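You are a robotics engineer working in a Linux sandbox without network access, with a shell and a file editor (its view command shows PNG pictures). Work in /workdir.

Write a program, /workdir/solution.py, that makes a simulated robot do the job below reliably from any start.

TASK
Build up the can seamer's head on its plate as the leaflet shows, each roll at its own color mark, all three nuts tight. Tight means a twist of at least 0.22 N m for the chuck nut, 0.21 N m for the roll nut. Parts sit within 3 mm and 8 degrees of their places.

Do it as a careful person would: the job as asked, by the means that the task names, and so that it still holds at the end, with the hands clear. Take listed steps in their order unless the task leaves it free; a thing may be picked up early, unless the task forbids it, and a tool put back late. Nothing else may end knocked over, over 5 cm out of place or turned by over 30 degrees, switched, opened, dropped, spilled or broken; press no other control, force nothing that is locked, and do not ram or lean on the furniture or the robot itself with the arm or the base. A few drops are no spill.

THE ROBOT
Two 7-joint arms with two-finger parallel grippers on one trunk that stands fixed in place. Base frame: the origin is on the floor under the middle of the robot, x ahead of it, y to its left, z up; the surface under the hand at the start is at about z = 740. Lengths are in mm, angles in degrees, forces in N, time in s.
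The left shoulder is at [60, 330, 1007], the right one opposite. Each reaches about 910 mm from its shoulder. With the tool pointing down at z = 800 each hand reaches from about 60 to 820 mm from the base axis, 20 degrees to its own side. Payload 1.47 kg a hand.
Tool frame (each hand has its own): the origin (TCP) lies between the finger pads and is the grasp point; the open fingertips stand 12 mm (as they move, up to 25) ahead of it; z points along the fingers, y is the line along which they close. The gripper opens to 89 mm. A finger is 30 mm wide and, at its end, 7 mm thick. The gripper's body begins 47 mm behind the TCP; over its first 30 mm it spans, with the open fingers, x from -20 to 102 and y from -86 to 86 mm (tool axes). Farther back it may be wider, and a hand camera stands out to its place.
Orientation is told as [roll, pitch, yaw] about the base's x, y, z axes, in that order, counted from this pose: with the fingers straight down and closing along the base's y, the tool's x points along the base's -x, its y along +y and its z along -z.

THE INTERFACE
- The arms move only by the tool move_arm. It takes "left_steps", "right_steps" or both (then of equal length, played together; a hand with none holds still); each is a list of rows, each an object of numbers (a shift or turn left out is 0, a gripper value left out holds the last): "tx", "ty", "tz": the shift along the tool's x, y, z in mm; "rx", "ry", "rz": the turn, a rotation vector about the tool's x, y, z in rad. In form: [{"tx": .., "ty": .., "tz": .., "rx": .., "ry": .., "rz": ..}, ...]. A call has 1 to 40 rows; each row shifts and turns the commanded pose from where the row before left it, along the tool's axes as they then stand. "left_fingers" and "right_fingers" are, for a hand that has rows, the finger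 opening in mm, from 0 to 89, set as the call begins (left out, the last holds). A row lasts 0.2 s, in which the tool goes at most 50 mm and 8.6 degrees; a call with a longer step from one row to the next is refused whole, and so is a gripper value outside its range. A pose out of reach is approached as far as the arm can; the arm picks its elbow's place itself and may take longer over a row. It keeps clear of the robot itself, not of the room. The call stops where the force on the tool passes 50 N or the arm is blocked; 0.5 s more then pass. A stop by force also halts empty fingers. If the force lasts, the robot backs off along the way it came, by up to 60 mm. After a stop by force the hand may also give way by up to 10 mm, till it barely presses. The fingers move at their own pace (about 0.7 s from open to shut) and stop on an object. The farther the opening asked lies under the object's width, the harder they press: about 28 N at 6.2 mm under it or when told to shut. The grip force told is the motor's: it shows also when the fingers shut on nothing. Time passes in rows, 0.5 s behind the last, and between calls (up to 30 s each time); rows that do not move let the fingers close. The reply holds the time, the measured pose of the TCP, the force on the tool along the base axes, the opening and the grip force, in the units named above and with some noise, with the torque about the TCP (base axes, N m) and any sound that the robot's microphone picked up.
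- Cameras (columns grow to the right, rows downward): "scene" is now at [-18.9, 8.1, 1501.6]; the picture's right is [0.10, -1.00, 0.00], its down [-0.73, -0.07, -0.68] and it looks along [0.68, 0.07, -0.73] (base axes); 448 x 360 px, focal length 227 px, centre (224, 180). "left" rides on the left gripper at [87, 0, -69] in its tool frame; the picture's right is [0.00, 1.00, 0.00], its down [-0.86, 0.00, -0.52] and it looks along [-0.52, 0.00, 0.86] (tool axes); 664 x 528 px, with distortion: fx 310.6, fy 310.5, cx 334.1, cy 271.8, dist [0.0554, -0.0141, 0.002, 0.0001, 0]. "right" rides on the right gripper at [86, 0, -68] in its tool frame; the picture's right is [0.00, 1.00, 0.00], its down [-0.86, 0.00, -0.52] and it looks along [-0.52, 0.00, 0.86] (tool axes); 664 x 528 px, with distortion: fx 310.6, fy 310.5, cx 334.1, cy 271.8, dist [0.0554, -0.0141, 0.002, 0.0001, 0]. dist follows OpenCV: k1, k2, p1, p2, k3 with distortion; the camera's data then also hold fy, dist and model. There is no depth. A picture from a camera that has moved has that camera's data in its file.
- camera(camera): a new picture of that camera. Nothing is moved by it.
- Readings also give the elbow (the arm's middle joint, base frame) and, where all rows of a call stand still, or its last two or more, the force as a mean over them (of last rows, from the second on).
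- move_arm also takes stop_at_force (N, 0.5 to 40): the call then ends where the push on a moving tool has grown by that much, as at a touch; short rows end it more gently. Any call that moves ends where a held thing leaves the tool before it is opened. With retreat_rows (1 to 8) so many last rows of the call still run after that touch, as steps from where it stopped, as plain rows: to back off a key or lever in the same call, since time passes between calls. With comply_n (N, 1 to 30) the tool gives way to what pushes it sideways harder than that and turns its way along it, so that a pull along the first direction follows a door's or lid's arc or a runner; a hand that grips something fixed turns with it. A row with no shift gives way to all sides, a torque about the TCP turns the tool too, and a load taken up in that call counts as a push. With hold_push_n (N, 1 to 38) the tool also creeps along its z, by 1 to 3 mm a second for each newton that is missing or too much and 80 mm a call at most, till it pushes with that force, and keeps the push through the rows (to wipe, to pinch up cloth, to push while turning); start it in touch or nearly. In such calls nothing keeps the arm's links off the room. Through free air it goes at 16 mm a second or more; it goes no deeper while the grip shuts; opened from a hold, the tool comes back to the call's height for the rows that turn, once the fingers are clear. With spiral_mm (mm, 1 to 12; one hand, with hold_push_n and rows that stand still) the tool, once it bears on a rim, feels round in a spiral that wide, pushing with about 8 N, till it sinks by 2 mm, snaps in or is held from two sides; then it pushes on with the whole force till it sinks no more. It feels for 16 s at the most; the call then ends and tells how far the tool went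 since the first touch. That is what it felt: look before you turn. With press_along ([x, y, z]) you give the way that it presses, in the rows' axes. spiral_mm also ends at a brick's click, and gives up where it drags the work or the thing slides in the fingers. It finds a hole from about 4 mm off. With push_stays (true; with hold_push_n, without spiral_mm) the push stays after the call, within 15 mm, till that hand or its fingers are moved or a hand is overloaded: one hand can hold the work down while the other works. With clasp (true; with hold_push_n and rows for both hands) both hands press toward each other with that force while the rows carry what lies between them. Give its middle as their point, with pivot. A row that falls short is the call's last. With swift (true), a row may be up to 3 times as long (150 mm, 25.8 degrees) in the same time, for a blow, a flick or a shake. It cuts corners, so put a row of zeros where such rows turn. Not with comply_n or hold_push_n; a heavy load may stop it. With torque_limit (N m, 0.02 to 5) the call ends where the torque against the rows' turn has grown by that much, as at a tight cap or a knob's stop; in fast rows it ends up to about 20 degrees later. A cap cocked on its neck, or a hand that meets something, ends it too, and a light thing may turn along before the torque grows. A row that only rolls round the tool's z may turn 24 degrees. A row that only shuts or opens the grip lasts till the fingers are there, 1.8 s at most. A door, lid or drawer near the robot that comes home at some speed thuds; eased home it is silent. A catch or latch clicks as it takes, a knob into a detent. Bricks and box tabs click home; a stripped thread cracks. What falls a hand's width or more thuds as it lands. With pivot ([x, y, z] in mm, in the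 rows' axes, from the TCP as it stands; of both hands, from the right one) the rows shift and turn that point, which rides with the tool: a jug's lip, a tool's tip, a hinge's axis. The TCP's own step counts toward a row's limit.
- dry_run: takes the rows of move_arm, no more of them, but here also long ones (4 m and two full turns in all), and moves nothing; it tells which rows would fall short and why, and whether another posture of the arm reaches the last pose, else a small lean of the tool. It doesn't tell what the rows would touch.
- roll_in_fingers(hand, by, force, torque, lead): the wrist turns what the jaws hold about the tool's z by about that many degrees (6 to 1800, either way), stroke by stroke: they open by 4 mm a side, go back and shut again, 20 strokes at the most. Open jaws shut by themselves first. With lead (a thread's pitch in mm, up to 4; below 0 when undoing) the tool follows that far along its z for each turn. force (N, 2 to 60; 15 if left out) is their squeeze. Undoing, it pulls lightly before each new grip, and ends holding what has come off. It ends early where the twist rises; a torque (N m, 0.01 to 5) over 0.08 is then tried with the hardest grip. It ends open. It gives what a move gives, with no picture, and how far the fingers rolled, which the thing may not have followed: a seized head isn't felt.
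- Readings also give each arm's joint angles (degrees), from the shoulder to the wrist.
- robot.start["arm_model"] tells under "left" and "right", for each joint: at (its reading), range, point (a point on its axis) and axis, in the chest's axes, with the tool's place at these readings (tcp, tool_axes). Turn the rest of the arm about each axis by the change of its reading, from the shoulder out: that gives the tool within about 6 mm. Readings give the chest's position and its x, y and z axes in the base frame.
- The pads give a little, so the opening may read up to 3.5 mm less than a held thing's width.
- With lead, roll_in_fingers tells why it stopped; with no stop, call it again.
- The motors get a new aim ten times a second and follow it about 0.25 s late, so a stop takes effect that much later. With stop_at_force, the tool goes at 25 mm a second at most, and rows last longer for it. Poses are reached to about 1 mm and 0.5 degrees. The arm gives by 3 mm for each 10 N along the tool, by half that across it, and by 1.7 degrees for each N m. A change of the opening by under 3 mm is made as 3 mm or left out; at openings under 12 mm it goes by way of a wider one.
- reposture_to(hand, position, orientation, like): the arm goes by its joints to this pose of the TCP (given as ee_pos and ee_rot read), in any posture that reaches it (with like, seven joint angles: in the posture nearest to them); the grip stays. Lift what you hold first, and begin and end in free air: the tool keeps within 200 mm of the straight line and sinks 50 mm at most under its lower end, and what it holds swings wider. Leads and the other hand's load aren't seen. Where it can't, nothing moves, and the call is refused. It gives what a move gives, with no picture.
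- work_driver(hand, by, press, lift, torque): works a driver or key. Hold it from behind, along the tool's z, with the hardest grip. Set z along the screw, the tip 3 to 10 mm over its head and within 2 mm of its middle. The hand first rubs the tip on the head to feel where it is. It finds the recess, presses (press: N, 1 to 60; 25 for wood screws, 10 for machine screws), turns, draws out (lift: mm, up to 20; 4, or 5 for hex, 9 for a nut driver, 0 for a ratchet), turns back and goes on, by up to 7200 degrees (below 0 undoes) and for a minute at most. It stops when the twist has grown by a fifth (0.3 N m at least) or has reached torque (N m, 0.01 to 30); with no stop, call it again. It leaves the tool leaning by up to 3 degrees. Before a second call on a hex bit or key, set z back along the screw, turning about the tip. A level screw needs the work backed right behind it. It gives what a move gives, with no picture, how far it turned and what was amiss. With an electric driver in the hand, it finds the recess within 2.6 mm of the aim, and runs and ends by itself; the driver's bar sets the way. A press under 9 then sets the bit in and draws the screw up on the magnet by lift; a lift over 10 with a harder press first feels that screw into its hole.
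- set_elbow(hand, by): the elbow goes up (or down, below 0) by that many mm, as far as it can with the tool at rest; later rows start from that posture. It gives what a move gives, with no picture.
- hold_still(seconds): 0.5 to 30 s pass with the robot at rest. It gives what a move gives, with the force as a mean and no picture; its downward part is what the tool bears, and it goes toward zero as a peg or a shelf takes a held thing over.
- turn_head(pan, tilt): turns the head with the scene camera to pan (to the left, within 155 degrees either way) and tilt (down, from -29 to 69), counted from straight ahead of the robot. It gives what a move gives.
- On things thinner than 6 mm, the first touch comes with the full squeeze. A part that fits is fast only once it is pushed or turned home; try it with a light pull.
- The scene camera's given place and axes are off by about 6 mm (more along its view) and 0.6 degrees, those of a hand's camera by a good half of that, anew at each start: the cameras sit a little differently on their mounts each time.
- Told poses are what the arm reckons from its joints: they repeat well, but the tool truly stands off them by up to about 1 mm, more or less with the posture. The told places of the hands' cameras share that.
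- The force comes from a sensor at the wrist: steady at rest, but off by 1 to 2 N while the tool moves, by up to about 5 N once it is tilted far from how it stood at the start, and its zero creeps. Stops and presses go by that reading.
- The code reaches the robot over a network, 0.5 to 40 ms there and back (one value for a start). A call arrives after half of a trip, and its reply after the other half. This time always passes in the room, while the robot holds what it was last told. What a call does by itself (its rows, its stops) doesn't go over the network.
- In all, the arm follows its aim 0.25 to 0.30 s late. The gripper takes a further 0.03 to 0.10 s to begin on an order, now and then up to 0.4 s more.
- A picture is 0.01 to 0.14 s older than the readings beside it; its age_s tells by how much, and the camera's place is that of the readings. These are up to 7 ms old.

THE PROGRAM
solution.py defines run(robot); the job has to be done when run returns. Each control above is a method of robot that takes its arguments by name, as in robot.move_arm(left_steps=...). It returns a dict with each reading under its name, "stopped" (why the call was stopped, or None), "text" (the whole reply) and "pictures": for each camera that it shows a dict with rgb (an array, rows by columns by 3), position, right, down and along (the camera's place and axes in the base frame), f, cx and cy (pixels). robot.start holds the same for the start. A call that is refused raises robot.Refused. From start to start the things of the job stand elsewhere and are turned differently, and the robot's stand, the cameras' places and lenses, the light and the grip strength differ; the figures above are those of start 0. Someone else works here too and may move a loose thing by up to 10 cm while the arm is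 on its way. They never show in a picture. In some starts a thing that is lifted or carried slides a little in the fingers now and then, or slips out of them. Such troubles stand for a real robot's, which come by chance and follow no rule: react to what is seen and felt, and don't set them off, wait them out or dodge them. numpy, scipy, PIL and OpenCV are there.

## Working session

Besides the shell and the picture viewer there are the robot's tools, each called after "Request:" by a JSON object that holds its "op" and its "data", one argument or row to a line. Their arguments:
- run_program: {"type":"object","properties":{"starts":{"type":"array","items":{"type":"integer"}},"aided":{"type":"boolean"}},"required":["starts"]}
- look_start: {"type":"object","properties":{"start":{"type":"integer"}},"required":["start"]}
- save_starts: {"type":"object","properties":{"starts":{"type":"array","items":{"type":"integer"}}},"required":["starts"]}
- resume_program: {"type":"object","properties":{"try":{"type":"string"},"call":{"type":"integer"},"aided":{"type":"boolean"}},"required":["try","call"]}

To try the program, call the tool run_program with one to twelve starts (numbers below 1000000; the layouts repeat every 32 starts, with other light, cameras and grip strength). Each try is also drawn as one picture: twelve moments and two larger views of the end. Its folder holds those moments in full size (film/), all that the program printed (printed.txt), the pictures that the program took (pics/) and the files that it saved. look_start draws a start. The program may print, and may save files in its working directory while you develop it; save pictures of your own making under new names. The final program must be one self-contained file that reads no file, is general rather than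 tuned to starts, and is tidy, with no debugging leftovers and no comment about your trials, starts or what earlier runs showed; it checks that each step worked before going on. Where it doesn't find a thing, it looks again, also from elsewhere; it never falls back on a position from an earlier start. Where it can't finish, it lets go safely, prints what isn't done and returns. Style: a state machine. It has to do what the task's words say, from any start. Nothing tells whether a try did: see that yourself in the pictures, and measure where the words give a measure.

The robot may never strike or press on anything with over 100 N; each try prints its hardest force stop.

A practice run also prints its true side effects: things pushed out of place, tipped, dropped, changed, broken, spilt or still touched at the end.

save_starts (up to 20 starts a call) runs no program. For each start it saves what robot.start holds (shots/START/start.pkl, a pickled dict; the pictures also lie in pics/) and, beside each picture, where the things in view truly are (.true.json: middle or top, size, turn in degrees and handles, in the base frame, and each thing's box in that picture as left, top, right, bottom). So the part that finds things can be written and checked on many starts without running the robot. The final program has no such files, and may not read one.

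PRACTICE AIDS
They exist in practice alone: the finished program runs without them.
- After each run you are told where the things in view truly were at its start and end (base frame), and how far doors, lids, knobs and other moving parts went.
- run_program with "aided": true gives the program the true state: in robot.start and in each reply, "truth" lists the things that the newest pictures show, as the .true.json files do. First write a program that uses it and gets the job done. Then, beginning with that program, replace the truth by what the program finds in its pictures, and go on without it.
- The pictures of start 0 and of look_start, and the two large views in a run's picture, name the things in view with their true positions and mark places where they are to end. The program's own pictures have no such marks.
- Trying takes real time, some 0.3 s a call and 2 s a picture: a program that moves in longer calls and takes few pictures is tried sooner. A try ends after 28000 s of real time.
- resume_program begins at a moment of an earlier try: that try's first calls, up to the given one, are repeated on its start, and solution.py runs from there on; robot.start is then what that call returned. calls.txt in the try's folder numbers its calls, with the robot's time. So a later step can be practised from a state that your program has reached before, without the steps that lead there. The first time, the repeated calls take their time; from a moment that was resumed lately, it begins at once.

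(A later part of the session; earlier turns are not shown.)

```bash
cd /workdir; cat src/a_geometry.py src/b_vision.py
```

```text
"""Builds up the can seamer's head on its plate, in the leaflet's order.

Lengths are in mm, angles in degrees, forces in N; a pose is a 4 x 4 matrix.
"""
from dataclasses import dataclass, field
from enum import Enum, auto
from functools import cached_property, lru_cache
from itertools import product

import cv2
import numpy as np
from scipy.ndimage import gaussian_filter1d
from scipy.spatial.transform import Rotation

TABLE = 740.0
PLATE_TOP = TABLE + 44.0
UP = np.array([0.0, 0.0, 1.0])


# ------------------------------------------------------------------ geometry

def pose_at(position, axes=None):
    pose = np.eye(4)
    pose[:3, 3] = position
    if axes is not None:
        pose[:3, :3] = axes
    return pose


def turn(degrees, axis=UP):
    return Rotation.from_rotvec(np.radians(degrees) * np.asarray(axis, float)).as_matrix()


def carry(pose, points):
    return np.asarray(points, float) @ pose[:3, :3].T + pose[:3, 3]


def shifted(pose, shift):
    return pose_at(pose[:3, 3] + shift, pose[:3, :3])


def inverse(pose):
    return pose_at(-pose[:3, 3] @ pose[:3, :3], pose[:3, :3].T)


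def unit(vectors):
    return vectors / (np.linalg.norm(vectors, axis=-1, keepdims=True) + 1e-12)


def bearing(vector):
    return np.degrees(np.arctan2(vector[1], vector[0]))


def wrapped(angle, period=360.0):
    return (angle + period / 2) % period - period / 2


def angle_between(a, b):
    return np.degrees(np.arccos(np.clip(unit(a) @ unit(b), -1, 1)))


def gap(a, b):
    """Level distance between the origins of two poses."""
    return np.linalg.norm(a[:2, 3] - b[:2, 3])


class Solid:
    """An upright cylinder (size is a radius) or box (size is two half widths)."""

    def __init__(self, size, low, high, x=0.0, y=0.0, rounding=0.8, chamfer=0.0):
        self.is_round = np.isscalar(size)
        self.half = np.array([*np.broadcast_to(size, 2), (high - low) / 2], float)
        self.centre = np.array([x, y, (low + high) / 2], float)
        self.rounding, self.chamfer = rounding, chamfer

    def distance(self, points):
        offset = points - self.centre
        beyond = np.abs(offset) - self.half
        if self.is_round:
            radial = np.hypot(offset[..., 0], offset[..., 1]) - self.half[0]
            beyond = np.stack([radial, beyond[..., 2]], -1)
        return np.linalg.norm(np.maximum(beyond, 0), axis=-1) + np.minimum(beyond.max(-1), 0)

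    def entry(self, eye, rays, grow):
        """How far along each ray the solid begins; infinite for a miss."""
        start, half = eye - self.centre, self.half + grow
        near, far = 0.0, np.inf
        for k in [2] if self.is_round else range(3):
            step = 1 / (rays[..., k] + 1e-12)
            middle, spread = -start[k] * step, half[k] * np.abs(step)
            near, far = np.maximum(near, middle - spread), np.minimum(far, middle + spread)
        if self.is_round:
            level = rays[..., 0] ** 2 + rays[..., 1] ** 2 + 1e-12
            middle = -(rays[..., :2] @ start[:2]) / level
            spread = np.sqrt(np.maximum(middle ** 2 - (start[:2] @ start[:2] - half[0] ** 2) / level, 0))
            near, far = np.maximum(near, middle - spread), np.minimum(far, middle + spread)
        return np.where(near < far, near, np.inf)

    def rim(self, height, spacing, inset=0.0):
        """Points round the solid at a height over its centre, and the wall's normals there."""
        half = self.half - inset
        if self.is_round:
            angles = np.linspace(0, 2 * np.pi, max(10, int(2 * np.pi * half[0] / spacing)), endpoint=False)
            normals = np.c_[np.cos(angles), np.sin(angles), 0 * angles]
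            points = normals * half[0]
        else:
            points, normals = [], []
            for across, along in ((0, 1), (1, 0)):
                count = max(3, int(2 * half[along] / spacing))
                steps = np.linspace(-half[along], half[along], count + 2)[1:-1, None] * np.eye(3)[along]
                for normal in (np.eye(3)[across], -np.eye(3)[across]):
                    points.append(steps + normal * half[across])
                    normals.append(np.tile(normal, (count, 1)))
            points, normals = np.vstack(points), np.vstack(normals)
        return points + self.centre + height * UP, normals

    def edges(self, eye, spacing, hollow=False):
        """The edges that face the eye: their corners, where they seem to lie, and their directions."""
        top, slope = self.half[2], self.chamfer
        points, wall = self.rim(top, spacing, slope)
        groups = [(points, -wall if hollow else wall, UP + 0 * wall)]
        if not hollow:
            points, wall = self.rim(-top, spacing)
            groups.append((points, wall, -UP + 0 * wall))
        if slope:
            points, wall = self.rim(top - slope, spacing)
            groups.append((points, wall, unit(wall + UP)))
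        found = []
        for points, one, other in groups:
            sight = unit(eye - points)
            a, b = (one * sight).sum(1, keepdims=True), (other * sight).sum(1, keepdims=True)
            bulge = unit(np.where(a * b < 0, np.abs(b) * one + np.abs(a) * other, one + other))
            seeming = points + (0 if slope else self.rounding) * (bulge - one - other)
            found.append(np.stack([points, seeming, unit(np.cross(one, other))], 1)[np.maximum(a, b)[:, 0] > 0])
        if self.is_round and not hollow:
            sight = (eye - self.centre) * [1, 1, 0]
            aside = np.degrees(np.arccos(min(1.0, self.half[0] / (np.linalg.norm(sight) + 1e-9))))
            heights = np.arange(1.5 - top, top - 1 - slope, spacing)[:, None] * UP
            for side in (aside, -aside):
                points = self.centre + turn(side) @ unit(sight) * self.half[0] + heights
                found.append(np.stack([points, points, UP + 0 * points], 1))
        return np.vstack(found)

    def skin(self, spacing):
        """Points all over the surface."""
        steps = [np.linspace(-h, h, int(np.ceil(2 * h / spacing)) + 1) for h in self.half]
        if self.is_round:
            return np.vstack([self.rim(height, spacing)[0] for height in steps[2]])
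        points = np.stack(np.meshgrid(*steps), -1).reshape(-1, 3)
        return points[np.isclose(np.abs(points), self.half).any(1)] + self.centre


@dataclass(eq=False)
class Shape:
    """Solids and holes in a thing's own frame, whose origin is the middle of its foot."""
    name: str
    solids: list
    holes: list = field(default_factory=list)
    colour: str = ""
    period: float = 0.0   # turn after which it fits again; 0 for a round thing
    girth: float = 0.0    # width where the fingers take it
    tips: float = 2.0     # height of the fingertips over its foot in the grip

    @property
    def height(self):
        return max(solid.centre[2] + solid.half[2] for solid in self.solids)

    @cached_property
    def skin(self):
        return np.vstack([solid.skin(7) for solid in self.solids])

    @cached_property
    def extent(self):
        return max(np.linalg.norm(np.abs(solid.centre) + solid.half) for solid in self.solids)


@dataclass(eq=False)
class Thing:
    shape: Shape
    pose: np.ndarray
    score: float = 0.0

    @property
    def skin(self):
        return carry(self.pose, self.shape.skin)

    def distance(self, points):
        local = carry(inverse(self.pose), points)
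        return np.min([solid.distance(local) for solid in self.shape.solids], 0)

    def entry(self, eye, rays, grow=0.0):
        eye, rays = carry(inverse(self.pose), eye), rays @ self.pose[:3, :3]
        return np.min([solid.entry(eye, rays, grow) for solid in self.shape.solids], 0)

    def edges(self, eye, spacing, blockers):
        """Points and directions, in its own frame, of the edges that the eye can see."""
        local = carry(inverse(self.pose), eye)
        edges = np.vstack([solid.edges(local, spacing) for solid in self.shape.solids]
                          + [hole.edges(local, spacing, True) for hole in self.shape.holes])
        rays = carry(self.pose, edges[:, 0]) - eye
        seen = self.entry(eye, rays, -0.15) > 1
        for blocker, margin in blockers:
            seen &= blocker.entry(eye, rays, margin) > 1
        return edges[seen, 1], edges[seen, 2]


def ring(name, radius, height, bore, colour, tips):
    return Shape(name, [Solid(radius, 0, height)], [Solid(bore, 0, height)], colour, 0, 2 * radius, tips)


SPACER = ring("chuck spacer", 18, 19, 12.2, "black", 3)
CHUCK = Shape("seaming chuck", [Solid(26, 0, 8.5, rounding=0.4), Solid(23, 8.5, 16.5, rounding=0.4)],
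              [Solid((8.4, 8.4), 0, 16.5, rounding=0.3)], "pale", 90, 52, 1.5)
CHUCK_NUT = ring("chuck nut", 16.8, 16, 5.2, "red", 4)
ARM = Shape("roll arm", [Solid((50, 15), 0, 14), Solid(5, 14, 43), Solid(4, 43, 60, chamfer=1)],
            [Solid(7.3, 0, 14, x=-36), Solid(4.3, 0, 14, x=36)], "pale", 360, 10, 17)
BUSHING = Shape("bushing", [Solid(13, 0, 4.5), Solid(9, 4.5, 23, chamfer=1.3)], [Solid(5.2, 0, 23)], "bronze", 0, 18, 7)
GOLD_ROLL = ring("gold roll", 22.4, 17.5, 9.3, "gold", 8)
BLUE_ROLL = ring("blue roll", 22.4, 17.5, 9.3, "blue", 8)
COLLAR = ring("thrust collar", 13.4, 7.7, 5.3, "pale", 1.5)
ROLL_NUT = ring("roll nut", 13.8, 14, 4.3, "black", 3.5)
PARTS = (SPACER, CHUCK, CHUCK_NUT, ARM, BUSHING, GOLD_ROLL, BLUE_ROLL, COLLAR, ROLL_NUT)

STUD_Y = 58.0
PLATE = Shape("plate", [Solid((60, 95), -12, 0, rounding=2), Solid(11.5, 0, 17.5, chamfer=1),
                        Solid((8, 8), 17.5, 35.4, chamfer=2), Solid(5, 35.4, 55, chamfer=1.2)]
              + [Solid(radius, 0, height, x, y, chamfer=1.6)
                 for x, radius, height in ((-36, 7, 24), (36, 4, 18.5)) for y in (STUD_Y, -STUD_Y)])
PEDESTAL = Shape("pedestal", [Solid((54, 88), TABLE - PLATE_TOP, -12)])
LEAFLET = Shape("leaflet", [Solid((90, 210), 0, 297, x=90)])
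LEAFLET_LEAN = 27.0


def tip_reach(opening):
    """How far the fingertips stand ahead of the TCP; they swing on 55 mm links."""
    return np.sqrt(55.0 ** 2 - (opening / 2 - 9.035) ** 2) - 30.04


@lru_cache(maxsize=None)
def hand_shape(opening):
    """The gripper in its tool frame, without the camera."""
    tip, inner = tip_reach(opening), opening / 2
    solids = [Solid((30, 52), -62, -46), Solid((37, 58), -165, -62), Solid((10, 25), -118, -68, x=-46)]
    for side in (1, -1):
        for width, near, far, start, end in ((15, 0, 7, 0, 7), (15, 0, 14, 7, 37), (10, 0, 20, 37, 50),
                                             (10, 2, 34, 50, 62), (10, 2, 49, 62, 95)):
            solids.append(Solid((width, (far - near) / 2), tip - end, tip - start, y=side * (inner + (near + far) / 2)))
    return Shape("hand", solids)


@lru_cache(maxsize=None)
def hand_skin(opening):
    """Points all over the gripper and its camera, in the tool frame."""
    camera = Solid((18, 17), -95, -46, x=86)
    return np.vstack([solid.skin(6 if solid.centre[2] > -90 else 20) for solid in hand_shape(opening).solids + [camera]])


# -------------------------------------------------------------------- vision

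def camera_pose(picture):
    u, _, vt = np.linalg.svd(np.array([picture["right"], picture["down"], picture["along"]], float).T)
    return pose_at(picture["position"], u @ vt)


class View:
    """One picture with its camera; mount corrects the camera's told place (mm) and aim (degrees)."""

    def __init__(self, picture, told, mount=np.zeros(6), blockers=()):
        self.image, self.told = np.asarray(picture["rgb"], np.float32), told
        self.focal = np.array([picture["f"], picture.get("fy", picture["f"])], float)
        self.centre = np.array([picture["cx"], picture["cy"]], float)
        self.lens = np.array(picture.get("dist", np.zeros(5)), float)
        self.blockers = list(blockers)
        self.remount(mount)

    def remount(self, mount):
        self.mount = mount
        self.pose = self.told @ pose_at(mount[:3], turn(1, mount[3:]))
        self.eye = self.pose[:3, 3]

    def lower(self, height):
        """Corrects a picture that was taken lower than it was told."""
        self.told = shifted(self.told, -height * UP)
        self.blockers = [(Thing(thing.shape, shifted(thing.pose, -height * UP)), margin) for thing, margin in self.blockers]
        self.remount(self.mount)

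    def project(self, points):
        seen = (points - self.eye) @ self.pose[:3, :3]
        x, y = (np.clip(seen[..., k] / np.maximum(seen[..., 2], 1), -1.6, 1.6) for k in (0, 1))
        k1, k2, p1, p2, k3 = self.lens
        r2 = np.minimum(x * x + y * y, 2.5)
        scale = 1 + r2 * (k1 + r2 * (k2 + r2 * k3))
        return self.centre + self.focal * np.stack([x * scale + 2 * p1 * x * y + p2 * (r2 + 2 * x * x),
                                                    y * scale + 2 * p2 * x * y + p1 * (r2 + 2 * y * y)], -1)

    def rays(self, pixels):
        matrix = np.array([[self.focal[0], 0, self.centre[0]], [0, self.focal[1], self.centre[1]], [0, 0, 1]])
        flat = cv2.undistortPoints(np.array(pixels, float).reshape(-1, 1, 2), matrix, self.lens)[:, 0]
        return (np.c_[flat, np.ones(len(flat))] @ self.pose[:3, :3].T).reshape(*np.shape(pixels)[:-1], 3)

    def on_level(self, rays, height):
        return self.eye + rays * (height - self.eye[2]) / np.minimum(rays[..., 2:], -1e-3)

    def inside(self, pixels, border=3):
        return ((pixels >= border) & (pixels < np.array(self.image.shape[1::-1]) - border)).all(-1)


def sample(image, pixels, mode=cv2.INTER_LINEAR):
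    return cv2.remap(image, np.asarray(pixels, np.float32), None, mode)


def find_edges(view, pixels, normals, reach):
    """Offset along each normal to the likeliest edge within reach (px), and that edge's strength."""
    offsets = np.arange(-reach - 2, reach + 2.01, 0.25)
    line, along = pixels[:, None] + normals[:, None] * offsets[:, None], normals[:, None, ::-1] * [1, -1]
    profile = sum(sample(view.image, line + k * along, cv2.INTER_CUBIC) for k in (-1, 0, 1)) / 3
    # The lens blurs in linear light, so only there is an edge steepest at its true place.
    profile = np.maximum(profile, 1)
    level = profile.mean(1, keepdims=True)
    profile = (profile / level) ** 2.2 * level / 2.2
    slope = 4 * np.linalg.norm(gaussian_filter1d(profile, 2, axis=1, order=1), axis=2)
    before, here, after, offsets = slope[:, :-2], slope[:, 1:-1], slope[:, 2:], offsets[1:-1]
    peaks = (here > before) & (here >= after) & (np.abs(offsets) <= reach)
    best = np.arange(len(pixels)), np.argmax(peaks * here * np.exp(-0.5 * (offsets / reach) ** 2), 1)
    a, b, c = before[best], here[best], after[best]
    return offsets[best[1]] + 0.125 * (a - c) / np.minimum(a - 2 * b + c, -1e-6), b * peaks[best]


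def fit_edges(views, thing, slack, reaches, axes=np.eye(3), others=(), mount_slack=np.zeros(6)):
    """Moves the thing, and if allowed the camera's mount, till its edges lie on those in the pictures.

    slack holds the expected errors along and about the axes; the result is the share of edges found.
    """
    spread = np.r_[slack, mount_slack].astype(float)
    free = np.flatnonzero(spread)
    first, mount, change, support = thing.pose, views[0].mount, np.zeros(12), 0.0
    middle = carry(first, thing.shape.solids[0].centre)

    def apply(delta):
        spin = turn(1, axes @ delta[3:6])
        thing.pose = pose_at(middle + axes @ delta[:3] - spin @ middle, spin) @ first
        if spread[6:].any():
            for view in views:
                view.remount(mount + delta[6:])

    for reach in reaches:
        matches = []
        for view in views:
            spacing = max(1.5, 4 * np.linalg.norm(view.eye - middle) / view.focal[0])
            points, tangents = thing.edges(view.eye, spacing, view.blockers + [(other, 0.0) for other in others])
            pixels = view.project(carry(thing.pose, points))
            normals = unit(view.project(carry(thing.pose, points + 0.1 * tangents)) - pixels)[:, ::-1] * [1, -1]
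            keep = view.inside(pixels)
            if keep.sum() > 5:
                offsets, strength = find_edges(view, pixels[keep], normals[keep], reach)
                found = pixels[keep] + normals[keep] * offsets[:, None]
                matches.append((view, points[keep], normals[keep], found, np.clip((strength - 1.5) / 6, 0, 1)))
        if not matches:
            return 0.0
        trust = np.concatenate([match[4] for match in matches])

        def misses(delta):
            apply(delta)
            return np.concatenate([((view.project(carry(thing.pose, points)) - found) * normals).sum(1)
                                   for view, points, normals, found, _ in matches])

        miss = misses(change)
        slopes = np.stack([(misses(change + 0.01 * np.eye(12)[k]) - miss) / 0.01 for k in free], 1)
        step = np.zeros(len(free))
        for _ in range(5):
            weights = 0.5 * trust / (1 + (4 * (miss + slopes @ step) / reach) ** 2)
            step = -np.linalg.solve(slopes.T @ (slopes * weights[:, None]) + np.diag(spread[free] ** -2),
                                    slopes.T @ (miss * weights) + change[free] / spread[free] ** 2)
        change[free] += step
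        support = np.mean(trust * np.exp(-0.5 * (misses(change) / 0.7) ** 2))
    return support


def free_sight(view, rays, blockers):
    clear = np.ones(rays.shape[:-1], bool)
    for blocker, margin in blockers:
        clear &= np.isinf(blocker.entry(view.eye, rays, margin))
    return clear


def pixel_grid(left, top, right, bottom, step):
    return np.stack(np.meshgrid(np.arange(left, right, step), np.arange(top, bottom, step)), -1)


def over_table(spots):
    return (np.abs(spots[..., 0] - 620) < 370) & (np.abs(spots[..., 1]) < 640)


def colour_masks(view):
    """The pixels of each colour, judged against the table's green so that the light doesn't matter."""
    rows, columns = view.image.shape[:2]
    rays = view.rays(pixel_grid(4, 4, columns, rows, 8))
    logs = np.log(cv2.GaussianBlur(view.image, (0, 0), 0.7) + 6)
    table = logs[4::8, 4::8][over_table(view.on_level(rays, TABLE)) & free_sight(view, rays, view.blockers)]
    greenness = table[:, 1] - (table[:, 0] + table[:, 2]) / 2
    table = table[(greenness > 0.1) & (greenness < 0.4)]
    reference = np.median(table, 0) if len(table) > 20 else np.log([85, 115, 92])
    red, green, blue = np.moveaxis(logs - reference, -1, 0)
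    red, blue, bright = red - green, blue - green, (red + green + blue) / 3
    grey = (red > 0.17) & (red < 0.45) & (blue > 0.02) & (blue < 0.45)
    return {"pale": grey & (bright > 0.05),
            "grey": grey & (bright > -0.75) & (bright < 0.3),
            "black": (grey & (bright < -0.1)) | ((bright < -0.8) & (red > 0.08) & (red < 0.6) & (blue > 0)),
            "blue": (blue > 0.45) & (red < 0.12),
            "gold": (blue < -0.62) & (red > 0.25) & (red < 0.75),
            "bronze": (red > 0.42) & (red < 1.1) & (blue < -0.08) & (blue > -0.75),
            "red": (red > 0.9) & (blue > -0.45)}


def match_outline(view, mask, height, centre, span, yaws, weights):
    """Best level pose, near centre, for a pattern of weights(x, y) laid over a mask seen from above."""
    cell = 3.0
    steps = np.arange(-span - 260, span + 260, cell)
    grid = np.stack(np.broadcast_arrays(centre[0] + steps[:, None], centre[1] + steps, height), -1)
    above = sample(2 * mask.astype(np.float32) - 1, view.project(grid))
    above *= free_sight(view, grid - view.eye, view.blockers)
    allowed = (np.abs(steps[:, None]) <= span) & (np.abs(steps) <= span)
    x, y = np.meshgrid(*[np.arange(-84, 85) * cell] * 2, indexing="ij")
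    best = -np.inf, None
    for yaw in yaws:
        cos, sin = turn(yaw)[:2, 0]
        pattern = weights(cos * x + sin * y, cos * y - sin * x).astype(np.float32)
        scores = cv2.filter2D(above, -1, pattern / np.abs(pattern).sum(), borderType=cv2.BORDER_CONSTANT) * allowed
        if scores.max() > best[0]:
            best = scores.max(), pose_at(grid[np.unravel_index(scores.argmax(), scores.shape)], turn(yaw))
    return best


def find_plate(view, centre, span):
    """The plate as a grey rectangle with table round it, or None."""
    def weights(x, y):
        beyond = np.maximum(np.abs(x) - 60, np.abs(y) - 95)
        return 1.0 * ((beyond < 0) & (beyond > -25)) - 1.0 * ((beyond > 0) & (beyond < 18))

    score, pose = match_outline(view, colour_masks(view)["grey"], PLATE_TOP, centre, span, range(-40, 41, 2), weights)
    return Thing(PLATE, pose, score) if score > 0.4 else None


def find_leaflet(view, plate):
    """The leaflet, by the pale foot of its page somewhere behind the plate, or None."""
    def weights(x, y):
        foot = np.sign(x - 4.5) * (np.abs(x - 4.5) < 12) * (np.abs(y) < 210)
        return foot - 1.0 * ((x > 0) & (x < 30) & (np.abs(np.abs(y) - 228) < 12))

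    score, pose = match_outline(view, colour_masks(view)["pale"], TABLE, carry(plate.pose, [220, 0, 0]), 150,
                                range(-20, 21), weights)
    return Thing(LEAFLET, pose @ pose_at([0, 0, 0], turn(LEAFLET_LEAN, [0, 1, 0])), score) if score > 0.35 else None


def gold_side(view, plate):
    """+1 if the gold mark is on the plate's left and the blue one on its right, -1 if the reverse, 0 if unseen."""
    masks, votes = colour_masks(view), 0.0
    for side in (1, -1):
        label = [[-60, side * y, z] for y in range(40, 80, 2) for z in (-9, -7.5, -6, -4.5)]
        pixels = view.project(carry(plate.pose, label))[None]
        gold, blue = (sample(masks[colour].astype(np.float32), pixels).mean() for colour in ("gold", "blue"))
        votes += side * (gold - blue)
    return int(np.sign(votes)) if abs(votes) > 0.25 else 0


def match_colour(view, evidence, part, span):
    """Slides a part by up to span to where its colour fills it and ends round it.

    evidence is +1 on that colour, -1 off it and 0 where hidden; returns the agreement and the share in sight.
    """
    middle = carry(part.pose, part.shape.solids[0].centre)
    scale = view.focal[0] / ((middle - view.eye) @ view.pose[:3, 2])
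    corners = view.project(part.skin)
    low, high = corners.min(0) - 6 * scale - 2, corners.max(0) + 6 * scale + 2
    step = max(1.0, scale)
    pixels = pixel_grid(*low, *high, step)
    rays = view.rays(pixels)
    depth = part.entry(view.eye, rays)
    own = np.isfinite(depth)
    band = np.isfinite(part.entry(view.eye, rays, 4.0)) & np.isinf(part.entry(view.eye, rays, 1.2))
    if part.shape.colour == "pale":
        # Bright metal mirrors the table in its walls, so only the faces count.
        hits = view.eye + rays * np.where(own, depth, 0)[..., None]
        own &= part.distance(hits + 0.5 * UP) > 0.4
        for hole in part.shape.holes:
            in_hole = own & (hole.distance(carry(inverse(part.pose), hits)) < 0.01)
            own, band = own & ~in_hole, band | in_hole
    pattern = ((own / max(own.sum(), 1) - band / max(band.sum(), 1)) / 2).astype(np.float32)
    pad = int(span * scale / step)
    around = sample(evidence, pixel_grid(*(low - pad * step), *(high + pad * step), step))
    scores = cv2.matchTemplate(around, pattern, cv2.TM_CCORR)
    row, column = np.unravel_index(scores.argmax(), scores.shape)
    in_sight = np.abs(around[row:row + len(own), column:column + own.shape[1]] * pattern).sum()
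    pixel = view.project(middle) + (np.array([column, row]) - pad) * step
    part.pose = shifted(part.pose, view.on_level(view.rays(pixel), middle[2]) - middle) if pad else part.pose
    return scores.max(), in_sight


def fit_loose(view, evidence, shape, spot, blockers):
    """The part of this shape that best explains a patch of colour at a spot on the table, or None."""
    guesses = [Thing(shape, pose_at([*spot[:2], TABLE], turn(yaw))) for yaw in range(0, int(shape.period) or 1, 10)]
    for guess in guesses:
        guess.score = match_colour(view, evidence, guess, 18)[0]
    guesses.sort(key=lambda guess: -guess.score)
    part = guesses[0]
    if part.score < 0.25:
        return None
    match_colour(view, evidence, part, 6)
    ways = [part] + [Thing(shape, part.pose @ pose_at([0, 0, 0], turn(shape.period * share)))
                     for share in ([0.5] if shape.period else [])]
    for way in ways:
        scale = view.focal[0] / np.linalg.norm(way.pose[:3, 3] - view.eye)
        support = fit_edges([view], way, [2, 2, 0, 0, 0, 10 if shape.period else 0],
                            (2 + 2 * scale, 2 + scale, 2, 1.5), others=blockers)
        agreement, in_sight = match_colour(view, evidence, way, 0)
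        way.score = (agreement / in_sight + support) / 2 if in_sight > 0.75 else 0.0
    return max(ways, key=lambda way: way.score)


def find_parts(view, shapes, fixtures):
    """The parts of these shapes that stand on the table in this picture."""
    rows, columns = view.image.shape[:2]
    rays = view.rays(pixel_grid(1, 1, columns + 1, rows + 1, 3))
    spots = view.on_level(rays, TABLE)
    sight = free_sight(view, rays, view.blockers + [(thing, 3.0) for thing in fixtures])
    sight &= over_table(spots) & (np.linalg.norm(spots - view.eye, axis=-1) < 620)
    sight = sight.repeat(3, 0).repeat(3, 1)[:rows, :columns]
    masks, found = colour_masks(view), []
    for colour in dict.fromkeys(shape.colour for shape in shapes):
        evidence = ((2.0 * masks[colour] - 1) * sight).astype(np.float32)
        patches = cv2.morphologyEx((evidence > 0).astype(np.uint8), cv2.MORPH_CLOSE, np.ones((3, 3)))
        _, _, stats, middles = cv2.connectedComponentsWithStats(patches)
        for area, middle in zip(stats[1:, cv2.CC_STAT_AREA], middles[1:]):
            spot = view.on_level(view.rays(middle), TABLE + 12)
            area = area * ((spot - view.eye) @ view.pose[:3, 2] / view.focal[0]) ** 2
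            for shape in shapes:
                if shape.colour == colour and 0.25 < area / (4 * shape.solids[0].half[:2].prod()) < 4:
                    found.append(fit_loose(view, evidence, shape, spot, fixtures))
    parts = []
    for part in sorted(filter(None, found), key=lambda part: -part.score):
        sure = part.score > (0.7 if part.shape.colour == "pale" else 0.52)
        if sure and all(other.distance(part.pose[:3, 3] + 3 * UP) > 8 for other in parts):
            parts.append(part)
    return parts


def fit_held(view, part, axes, others):
    """Finds where a part sits between the fingers, whose axes are given; returns the share of edges found."""
    first, spin = part.pose, 4 if part.shape.period else 0
    support = fit_edges([view], part, [2, 0.5, 0.3, 0, 0, spin], (8, 6, 4, 3, 2, 2), axes, others)
    if support > 0.75:
        return support
    # It may have slid along the pads or swung between them.
    middle, best = carry(first, [0, 0, part.shape.tips + 3]), (support + 0.08, part.pose)
    for across, along, swing in product((0, -4, 4), (0, -4, 4, 8), (0, -14, 14)):
        swung = turn(swing, axes[:, 1])
        guess = Thing(part.shape, pose_at(middle + axes @ [across, 0, along] - swung @ middle, swung) @ first)
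        score = fit_edges([view], guess, [4, 0.5, 4, 0.3, 10, 2 * spin], (8, 6, 4, 3, 2, 2), axes, others)
        if score > best[0]:
            support, best = score, (score, guess.pose)
    part.pose = best[1]
    return support


def fit_on_post(view, shape, seat, travel, others):
    """The part as it sits on its post, anywhere from its seat up to travel above."""
    best = None
    for height in np.arange(0, travel + 2, 3.0):
        part = Thing(shape, shifted(seat, height * UP))
        part.score = fit_edges([view], part, [0.3, 0.3, 3, 0, 0, 1 if shape.period else 0], (4, 3, 2, 2), others=others)
        if best is None or part.score > best.score + 0.02:
            best = part
    return best
```

```bash
cd /workdir; cat src/c_motion.py src/d_plan.py
```

```text
# -------------------------------------------------------------------- motion

FINGERS_DOWN = np.diag([-1.0, 1.0, -1.0])
WIDE_OPEN = 89
TRAVEL_LEVEL = PLATE_TOP + 72   # above everything that can stand on the plate
LOOK_LEVEL = TABLE + 72         # above everything that can stand on the table
WRIST_RANGE = 148.0             # either way from the camera facing away from the shoulder


class Dropped(Exception):
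    """The part is no longer between the fingers."""


class Hindered(Exception):
    """A move did not end where it should."""


def tool_pose(position, yaw, pitch=0.0, roll=0.0):
    return pose_at(position, Rotation.from_euler("xyz", [roll, pitch, yaw], degrees=True).as_matrix() @ FINGERS_DOWN)


def angles_of(pose):
    """Yaw, pitch and roll of a tool pose."""
    return Rotation.from_matrix(pose[:3, :3] @ FINGERS_DOWN).as_euler("xyz", degrees=True)[::-1].copy()


def grip_on(shape, yaw, tilt):
    """The tool's pose in a part's frame; a tilted hand takes it nearer to the pads' lower corner."""
    axes, lean = tool_pose([0, 0, 0], yaw, tilt)[:3, :3], np.sin(np.radians(tilt))
    aside = np.clip(25 * lean, -8, 8)
    tips = shape.tips + (15 - abs(aside)) * abs(lean)
    return pose_at(tips * UP + axes @ [aside, 0, -tip_reach(shape.girth)], axes)


class Arm:
    """One arm with its gripper and camera."""

    def __init__(self, robot, side):
        self.robot, self.side = robot, side
        self.sign = 1 if side == "left" else -1
        self.shoulder = np.array([60.0, 330.0 * self.sign, 1007.0])
        self.reading = robot.start
        self.height_error = 0.0    # of the told poses
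        self.mount = np.zeros(6)
        self.plate = None          # the plate's pose as this arm finds it
        self.held = None           # the part in the fingers, posed in the tool frame
        self.aim = self.pose
        self.camera = inverse(self.pose) @ camera_pose(robot.start["pictures"][side])

    def read(self, name):
        return np.array(self.reading[f"{self.side}_{name}"], float)

    @property
    def pose(self):
        return tool_pose(self.read("ee_pos") - self.height_error * UP, *self.read("ee_rot")[::-1])

    @property
    def hand(self):
        return Thing(hand_shape(round(float(self.read("gripper_width")))), self.pose)

    @property
    def load(self):
        return Thing(self.held.shape, self.pose @ self.held.pose)

    def look(self):
        picture = self.robot.camera(camera=self.side)["pictures"][self.side]
        return View(picture, self.pose @ self.camera, self.mount, [(self.hand, 1.0)])

    def heading(self, position):
        return bearing(position[:2] - self.shoulder[:2])

    def wrist(self, pose):
        """How far a pose turns the wrist from the middle of its range."""
        return wrapped(angles_of(pose)[0] - self.heading(pose[:3, 3]) - 180)

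    def facing(self, position, wrist, pitch=0.0):
        return tool_pose(position, self.heading(position) + 180 + wrist, pitch)

    def slack(self, pose):
        """How much farther the arm could stretch at a pose."""
        back = self.shoulder - carry(pose, [0, 0, -247])
        along = back @ pose[:3, 2]
        return 648.9 - np.hypot(along, np.sqrt(back @ back - along ** 2) - 76)

    def within_reach(self, pose, margin):
        """The pose, drawn toward the shoulder as far as needed."""
        inward = unit((self.shoulder - pose[:3, 3]) * [1, 1, 0])
        return shifted(pose, inward * 1.1 * max(0.0, margin - self.slack(pose)))

    def at_level(self, pose, level):
        """The pose, raised or lowered till the lowest point of the hand and its load is at a level."""
        lowest = carry(pose, hand_skin(20))[:, 2].min()
        if self.held:
            lowest = min(lowest, carry(pose, self.held.skin)[:, 2].min())
        return shifted(pose, (level - lowest) * UP)

    def note(self, reply, trust=1.0):
        """Takes in a reply; trust is how far the commanded pose is drawn to the measured one."""
        self.reading = reply
        error = inverse(self.aim) @ self.pose
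        if reply["stopped"]:
            trust = 1.0
        spin = Rotation.from_matrix(error[:3, :3]).as_rotvec()
        self.aim = self.aim @ pose_at(trust * error[:3, 3], Rotation.from_rotvec(trust * spin).as_matrix())
        if self.held and self.is_empty():
            raise Dropped(f"the {self.held.shape.name} slipped out")

    def is_empty(self):
        return self.read("gripper_width") < self.held.shape.girth / 2 - 1

    def move(self, poses, trust=0.0, fingers=None, **options):
        """Runs through poses, one a row; returns why it stopped early, if it did."""
        if fingers is not None:
            options[f"{self.side}_fingers"] = float(fingers)
        for start in range(0, len(poses), 40):
            rows, aim = [], self.aim
            for pose in poses[start:start + 40]:
                step, aim = inverse(aim) @ pose, pose
                values = np.r_[step[:3, 3], Rotation.from_matrix(step[:3, :3]).as_rotvec()].round(6)
                rows.append(dict(zip(("tx", "ty", "tz", "rx", "ry", "rz"), values.tolist())))
            reply = self.robot.move_arm(**{f"{self.side}_steps": rows}, **options)
            self.aim = aim
            self.note(reply, trust if start + 40 >= len(poses) else 0.0)
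            if reply["stopped"]:
                return reply["stopped"]
        return None

    def set_fingers(self, opening):
        self.move([self.aim], fingers=min(opening, WIDE_OPEN))

    def line(self, start, end, start_wrist, pace):
        """Eased poses along a straight line, with the wrist turning the way that stays in its range."""
        first, last = angles_of(start), angles_of(end)
        first[0] = self.heading(start[:3, 3]) + 180 + start_wrist
        last[0] = self.heading(end[:3, 3]) + 180 + self.wrist(end)
        shift, swing = end[:3, 3] - start[:3, 3], last - first
        count = int(max(np.linalg.norm(shift) / pace, np.linalg.norm(swing) / 7.8)) + 3
        steps = np.minimum(np.minimum(np.arange(1, count + 1), np.arange(count, 0, -1)), 3)
        shares = np.cumsum(steps) / steps.sum()
        margin = min(self.slack(start), self.slack(end), 15)
        return [self.within_reach(tool_pose(start[:3, 3] + share * shift, *(first + share * swing)), margin)
                for share in shares] + [end]

    def glide(self, *waypoints, pace=36.0, fingers=None):
        """Moves through free air."""
        joint = self.sign * self.read("joint angles")[6]
        poses, start, wrist = [], self.aim, joint + wrapped(self.wrist(self.aim) - joint)
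        for end in waypoints:
            poses += self.line(start, end, wrist, pace)
            start, wrist = end, self.wrist(end)
        stopped = self.move(poses + [start], 0.4, fingers)
        if stopped or np.linalg.norm(self.pose[:3, 3] - start[:3, 3]) > 4 or abs(self.wrist(self.pose) - wrist) > 4:
            self.aim = self.pose
            raise Hindered(stopped or "the arm fell short")

    def rise(self):
        """Straight up to the travel level, if below it."""
        above = self.at_level(self.aim, TRAVEL_LEVEL)
        if above[2, 3] > self.aim[2, 3] + 3:
            self.glide(above, pace=20)

    def travel(self, target, fingers=None):
        """Up, over everything and down to a pose."""
        self.rise()
        above = self.at_level(target, TRAVEL_LEVEL)
        self.glide(*([above, target] if above[2, 3] > target[2, 3] + 3 else [target]), fingers=fingers)

    def feel_to(self, target, force, pace):
        """Moves slowly in a straight line; returns whether it was stopped by a touch."""
        shift = target[:3, 3] - self.aim[:3, 3]
        count = int(np.linalg.norm(shift) / pace) + 1
        poses = [shifted(target, -shift * left / count) for left in range(count - 1, -1, -1)]
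        return bool(self.move(poses, stop_at_force=force))

    def press_down(self, poses, force, **options):
        """Keeps a downward push through the poses."""
        self.move(poses, 1.0, hold_push_n=force, press_along=(-UP @ self.aim[:3, :3]).tolist(), **options)

    def let_go(self, opening):
        self.held = None
        self.set_fingers(opening)

    def lift_elbow(self):
        """Keeps the elbow from wandering sideways, toward the wall or the other arm."""
        outward = unit((carry(self.pose, [0, 0, -247]) - self.shoulder) * [1, 1, 0])
        if abs((self.read("elbow") - self.shoulder) @ np.cross(UP, outward)) > 90:
            self.note(self.robot.set_elbow(hand=self.side, by=60))


# ------------------------------------------------------------------ planning

YAWS = range(0, 360, 10)
APPROACH_PLAY = (14, 7)   # how much wider than a part the fingers come down: roomy, narrow
RELEASE_PLAY = 7


@dataclass(eq=False)
class Step:
    """One part of the leaflet's sequence, with heights counted from the plate's top."""
    shape: Shape
    y: float
    seat: float
    post: float
    pitch: float = 0.0   # of a nut's thread

    def pose(self, plate):
        return plate @ pose_at([0, self.y, self.seat])


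def leaflet_steps(gold):
    """The leaflet's sequence; gold is the side of the plate, +1 for the left, that bears the gold mark."""
    steps = [Step(SPACER, 0, 0, 55), Step(CHUCK, 0, 19, 55), Step(CHUCK_NUT, 0, 36, 55, 1.5)]
    for shapes, seat, post, pitch in (((ARM, ARM), 0, 24, 0), ((BUSHING, BUSHING), 14, 60, 0),
                                      ((GOLD_ROLL, BLUE_ROLL), 18.5, 60, 0), ((COLLAR, COLLAR), 37, 60, 0),
                                      ((ROLL_NUT, ROLL_NUT), 45, 60, 1.25)):
        steps += [Step(shape, side * STUD_Y, seat, post, pitch) for shape, side in zip(shapes, (gold, -gold))]
    return steps


@dataclass(eq=False)
class Grip:
    """A way to take a part: by which arm, how, and whether it can go straight onto the plate so."""
    cost: float
    arm: Arm = None
    part: Thing = None
    tool: np.ndarray = None   # in the part's frame
    play: float = 0.0
    direct: bool = False


def clearance(points, obstacles):
    """Least distance from the points to any of the obstacles, each less its margin."""
    least = 20.0
    for obstacle, margin in obstacles:
        near = points[np.linalg.norm(points - obstacle.pose[:3, 3], axis=1) < obstacle.shape.extent + 20]
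        if len(near):
            least = min(least, obstacle.distance(near).min() - margin)
    return least


def pose_cost(arm, tool, opening, obstacles):
    """How awkward it is to come straight down to a tool pose; infinite if it can't be done."""
    slack = min(arm.slack(tool), arm.slack(shifted(tool, (TRAVEL_LEVEL + 40 - tool[2, 3]) * UP)))
    wrist = abs(arm.wrist(tool))
    across = arm.sign * (arm.plate[1, 3] - tool[1, 3])
    if slack < 2 or wrist > WRIST_RANGE or across > 200:
        return np.inf
    points = carry(tool, hand_skin(round(min(opening, WIDE_OPEN))))
    room = 3 * clearance(points, obstacles)
    if room < 3 or points[:, 2].min() < TABLE + 1:
        return np.inf
    room = min(room, *(clearance(points + height * UP, obstacles) for height in (6, 22, 45)))
    if room < 1:
        return np.inf
    cramped = 400 - np.linalg.norm(tool[:2, 3] - arm.shoulder[:2])
    return (0.5 * max(0, 22 - slack) + 0.1 * max(0, wrist - 110) + 0.1 * max(0, cramped)
            + 2 * max(0, 9 - room) + 0.005 * wrist)


def yaw_costs(arm, shape, pose, tilt, play, obstacles):
    return np.array([pose_cost(arm, pose @ grip_on(shape, yaw, tilt), shape.girth + play, obstacles) for yaw in YAWS])


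def alike_turns(shape):
    """The turns about its axis that leave a part fitting its place."""
    return range(0, 360, int(shape.period) or YAWS.step)


def plan_grip(arms, part, around, step=None, mounted=None):
    """The best grip on a loose part; with a step, preferably one that also suits its place on the plate."""
    shape, best = part.shape, Grip(np.inf)
    # An arm is steadiest when the fingers close along its length.
    style = 3 * np.abs(np.cos(np.radians(YAWS))) if shape is ARM else np.zeros(len(YAWS))
    for tilt, play, arm in product(sorted(range(-35, 36, 5), key=abs), APPROACH_PLAY, arms):
        basic = 0.8 * abs(tilt) + (APPROACH_PLAY[0] - play)
        if basic >= best.cost:
            continue
        taking = basic + style + yaw_costs(arm, shape, part.pose, tilt, play, around)
        options = [(taking + 30, False)]
        if step and abs(tilt) <= 10 and np.isfinite(taking).any():
            placing = yaw_costs(arm, shape, step.pose(arm.plate), tilt, RELEASE_PLAY, mounted)
            placing = np.min([np.roll(placing, spin // YAWS.step) for spin in alike_turns(shape)], 0)
            options.append((taking + placing, True))
        for costs, direct in options:
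            if costs.min() < best.cost:
                best = Grip(costs.min(), arm, part, grip_on(shape, YAWS[costs.argmin()], tilt), play, direct)
    return best


def plan_placing(arm, pose, turns, obstacles):
    """Cost and best pose, among the turns of a pose, for the part that an arm holds."""
    def cost(candidate):
        tool = candidate @ inverse(arm.held.pose)
        return (pose_cost(arm, tool, arm.held.shape.girth + RELEASE_PLAY, obstacles)
                + 0.02 * abs(arm.wrist(tool) - arm.wrist(arm.aim)))

    candidates = [pose @ pose_at([0, 0, 0], turn(spin)) for spin in turns]
    return min(((cost(candidate), candidate) for candidate in candidates), key=lambda pair: pair[0])


def plan_handover(arm, taker, obstacles):
    """A roomy pose on the table for the part that an arm holds, in easy reach of the taker; or None."""
    spots = np.array([[x, arm.plate[1, 3] + y, TABLE] for x in range(360, 700, 20) for y in range(-300, 301, 20)], float)
    room = np.min([obstacle.distance(spots + 4 * UP) for obstacle, _ in obstacles], 0) - arm.held.shape.solids[0].half[0]
    costs = np.maximum(0, 75 - room) + 0.03 * np.linalg.norm(spots - arm.pose[:3, 3], axis=1)
    for user in (arm, taker):
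        costs += np.maximum(0, np.abs(np.linalg.norm(spots[:, :2] - user.shoulder[:2], axis=1) - 530) - 110)
        costs += np.maximum(0, user.sign * (user.plate[1, 3] - spots[:, 1]) - 150)
    for index in np.argsort(costs)[:30]:
        cost, pose = plan_placing(arm, pose_at(spots[index]), YAWS, obstacles)
        if room[index] > 12 and np.isfinite(cost):
            return pose
    return None
```

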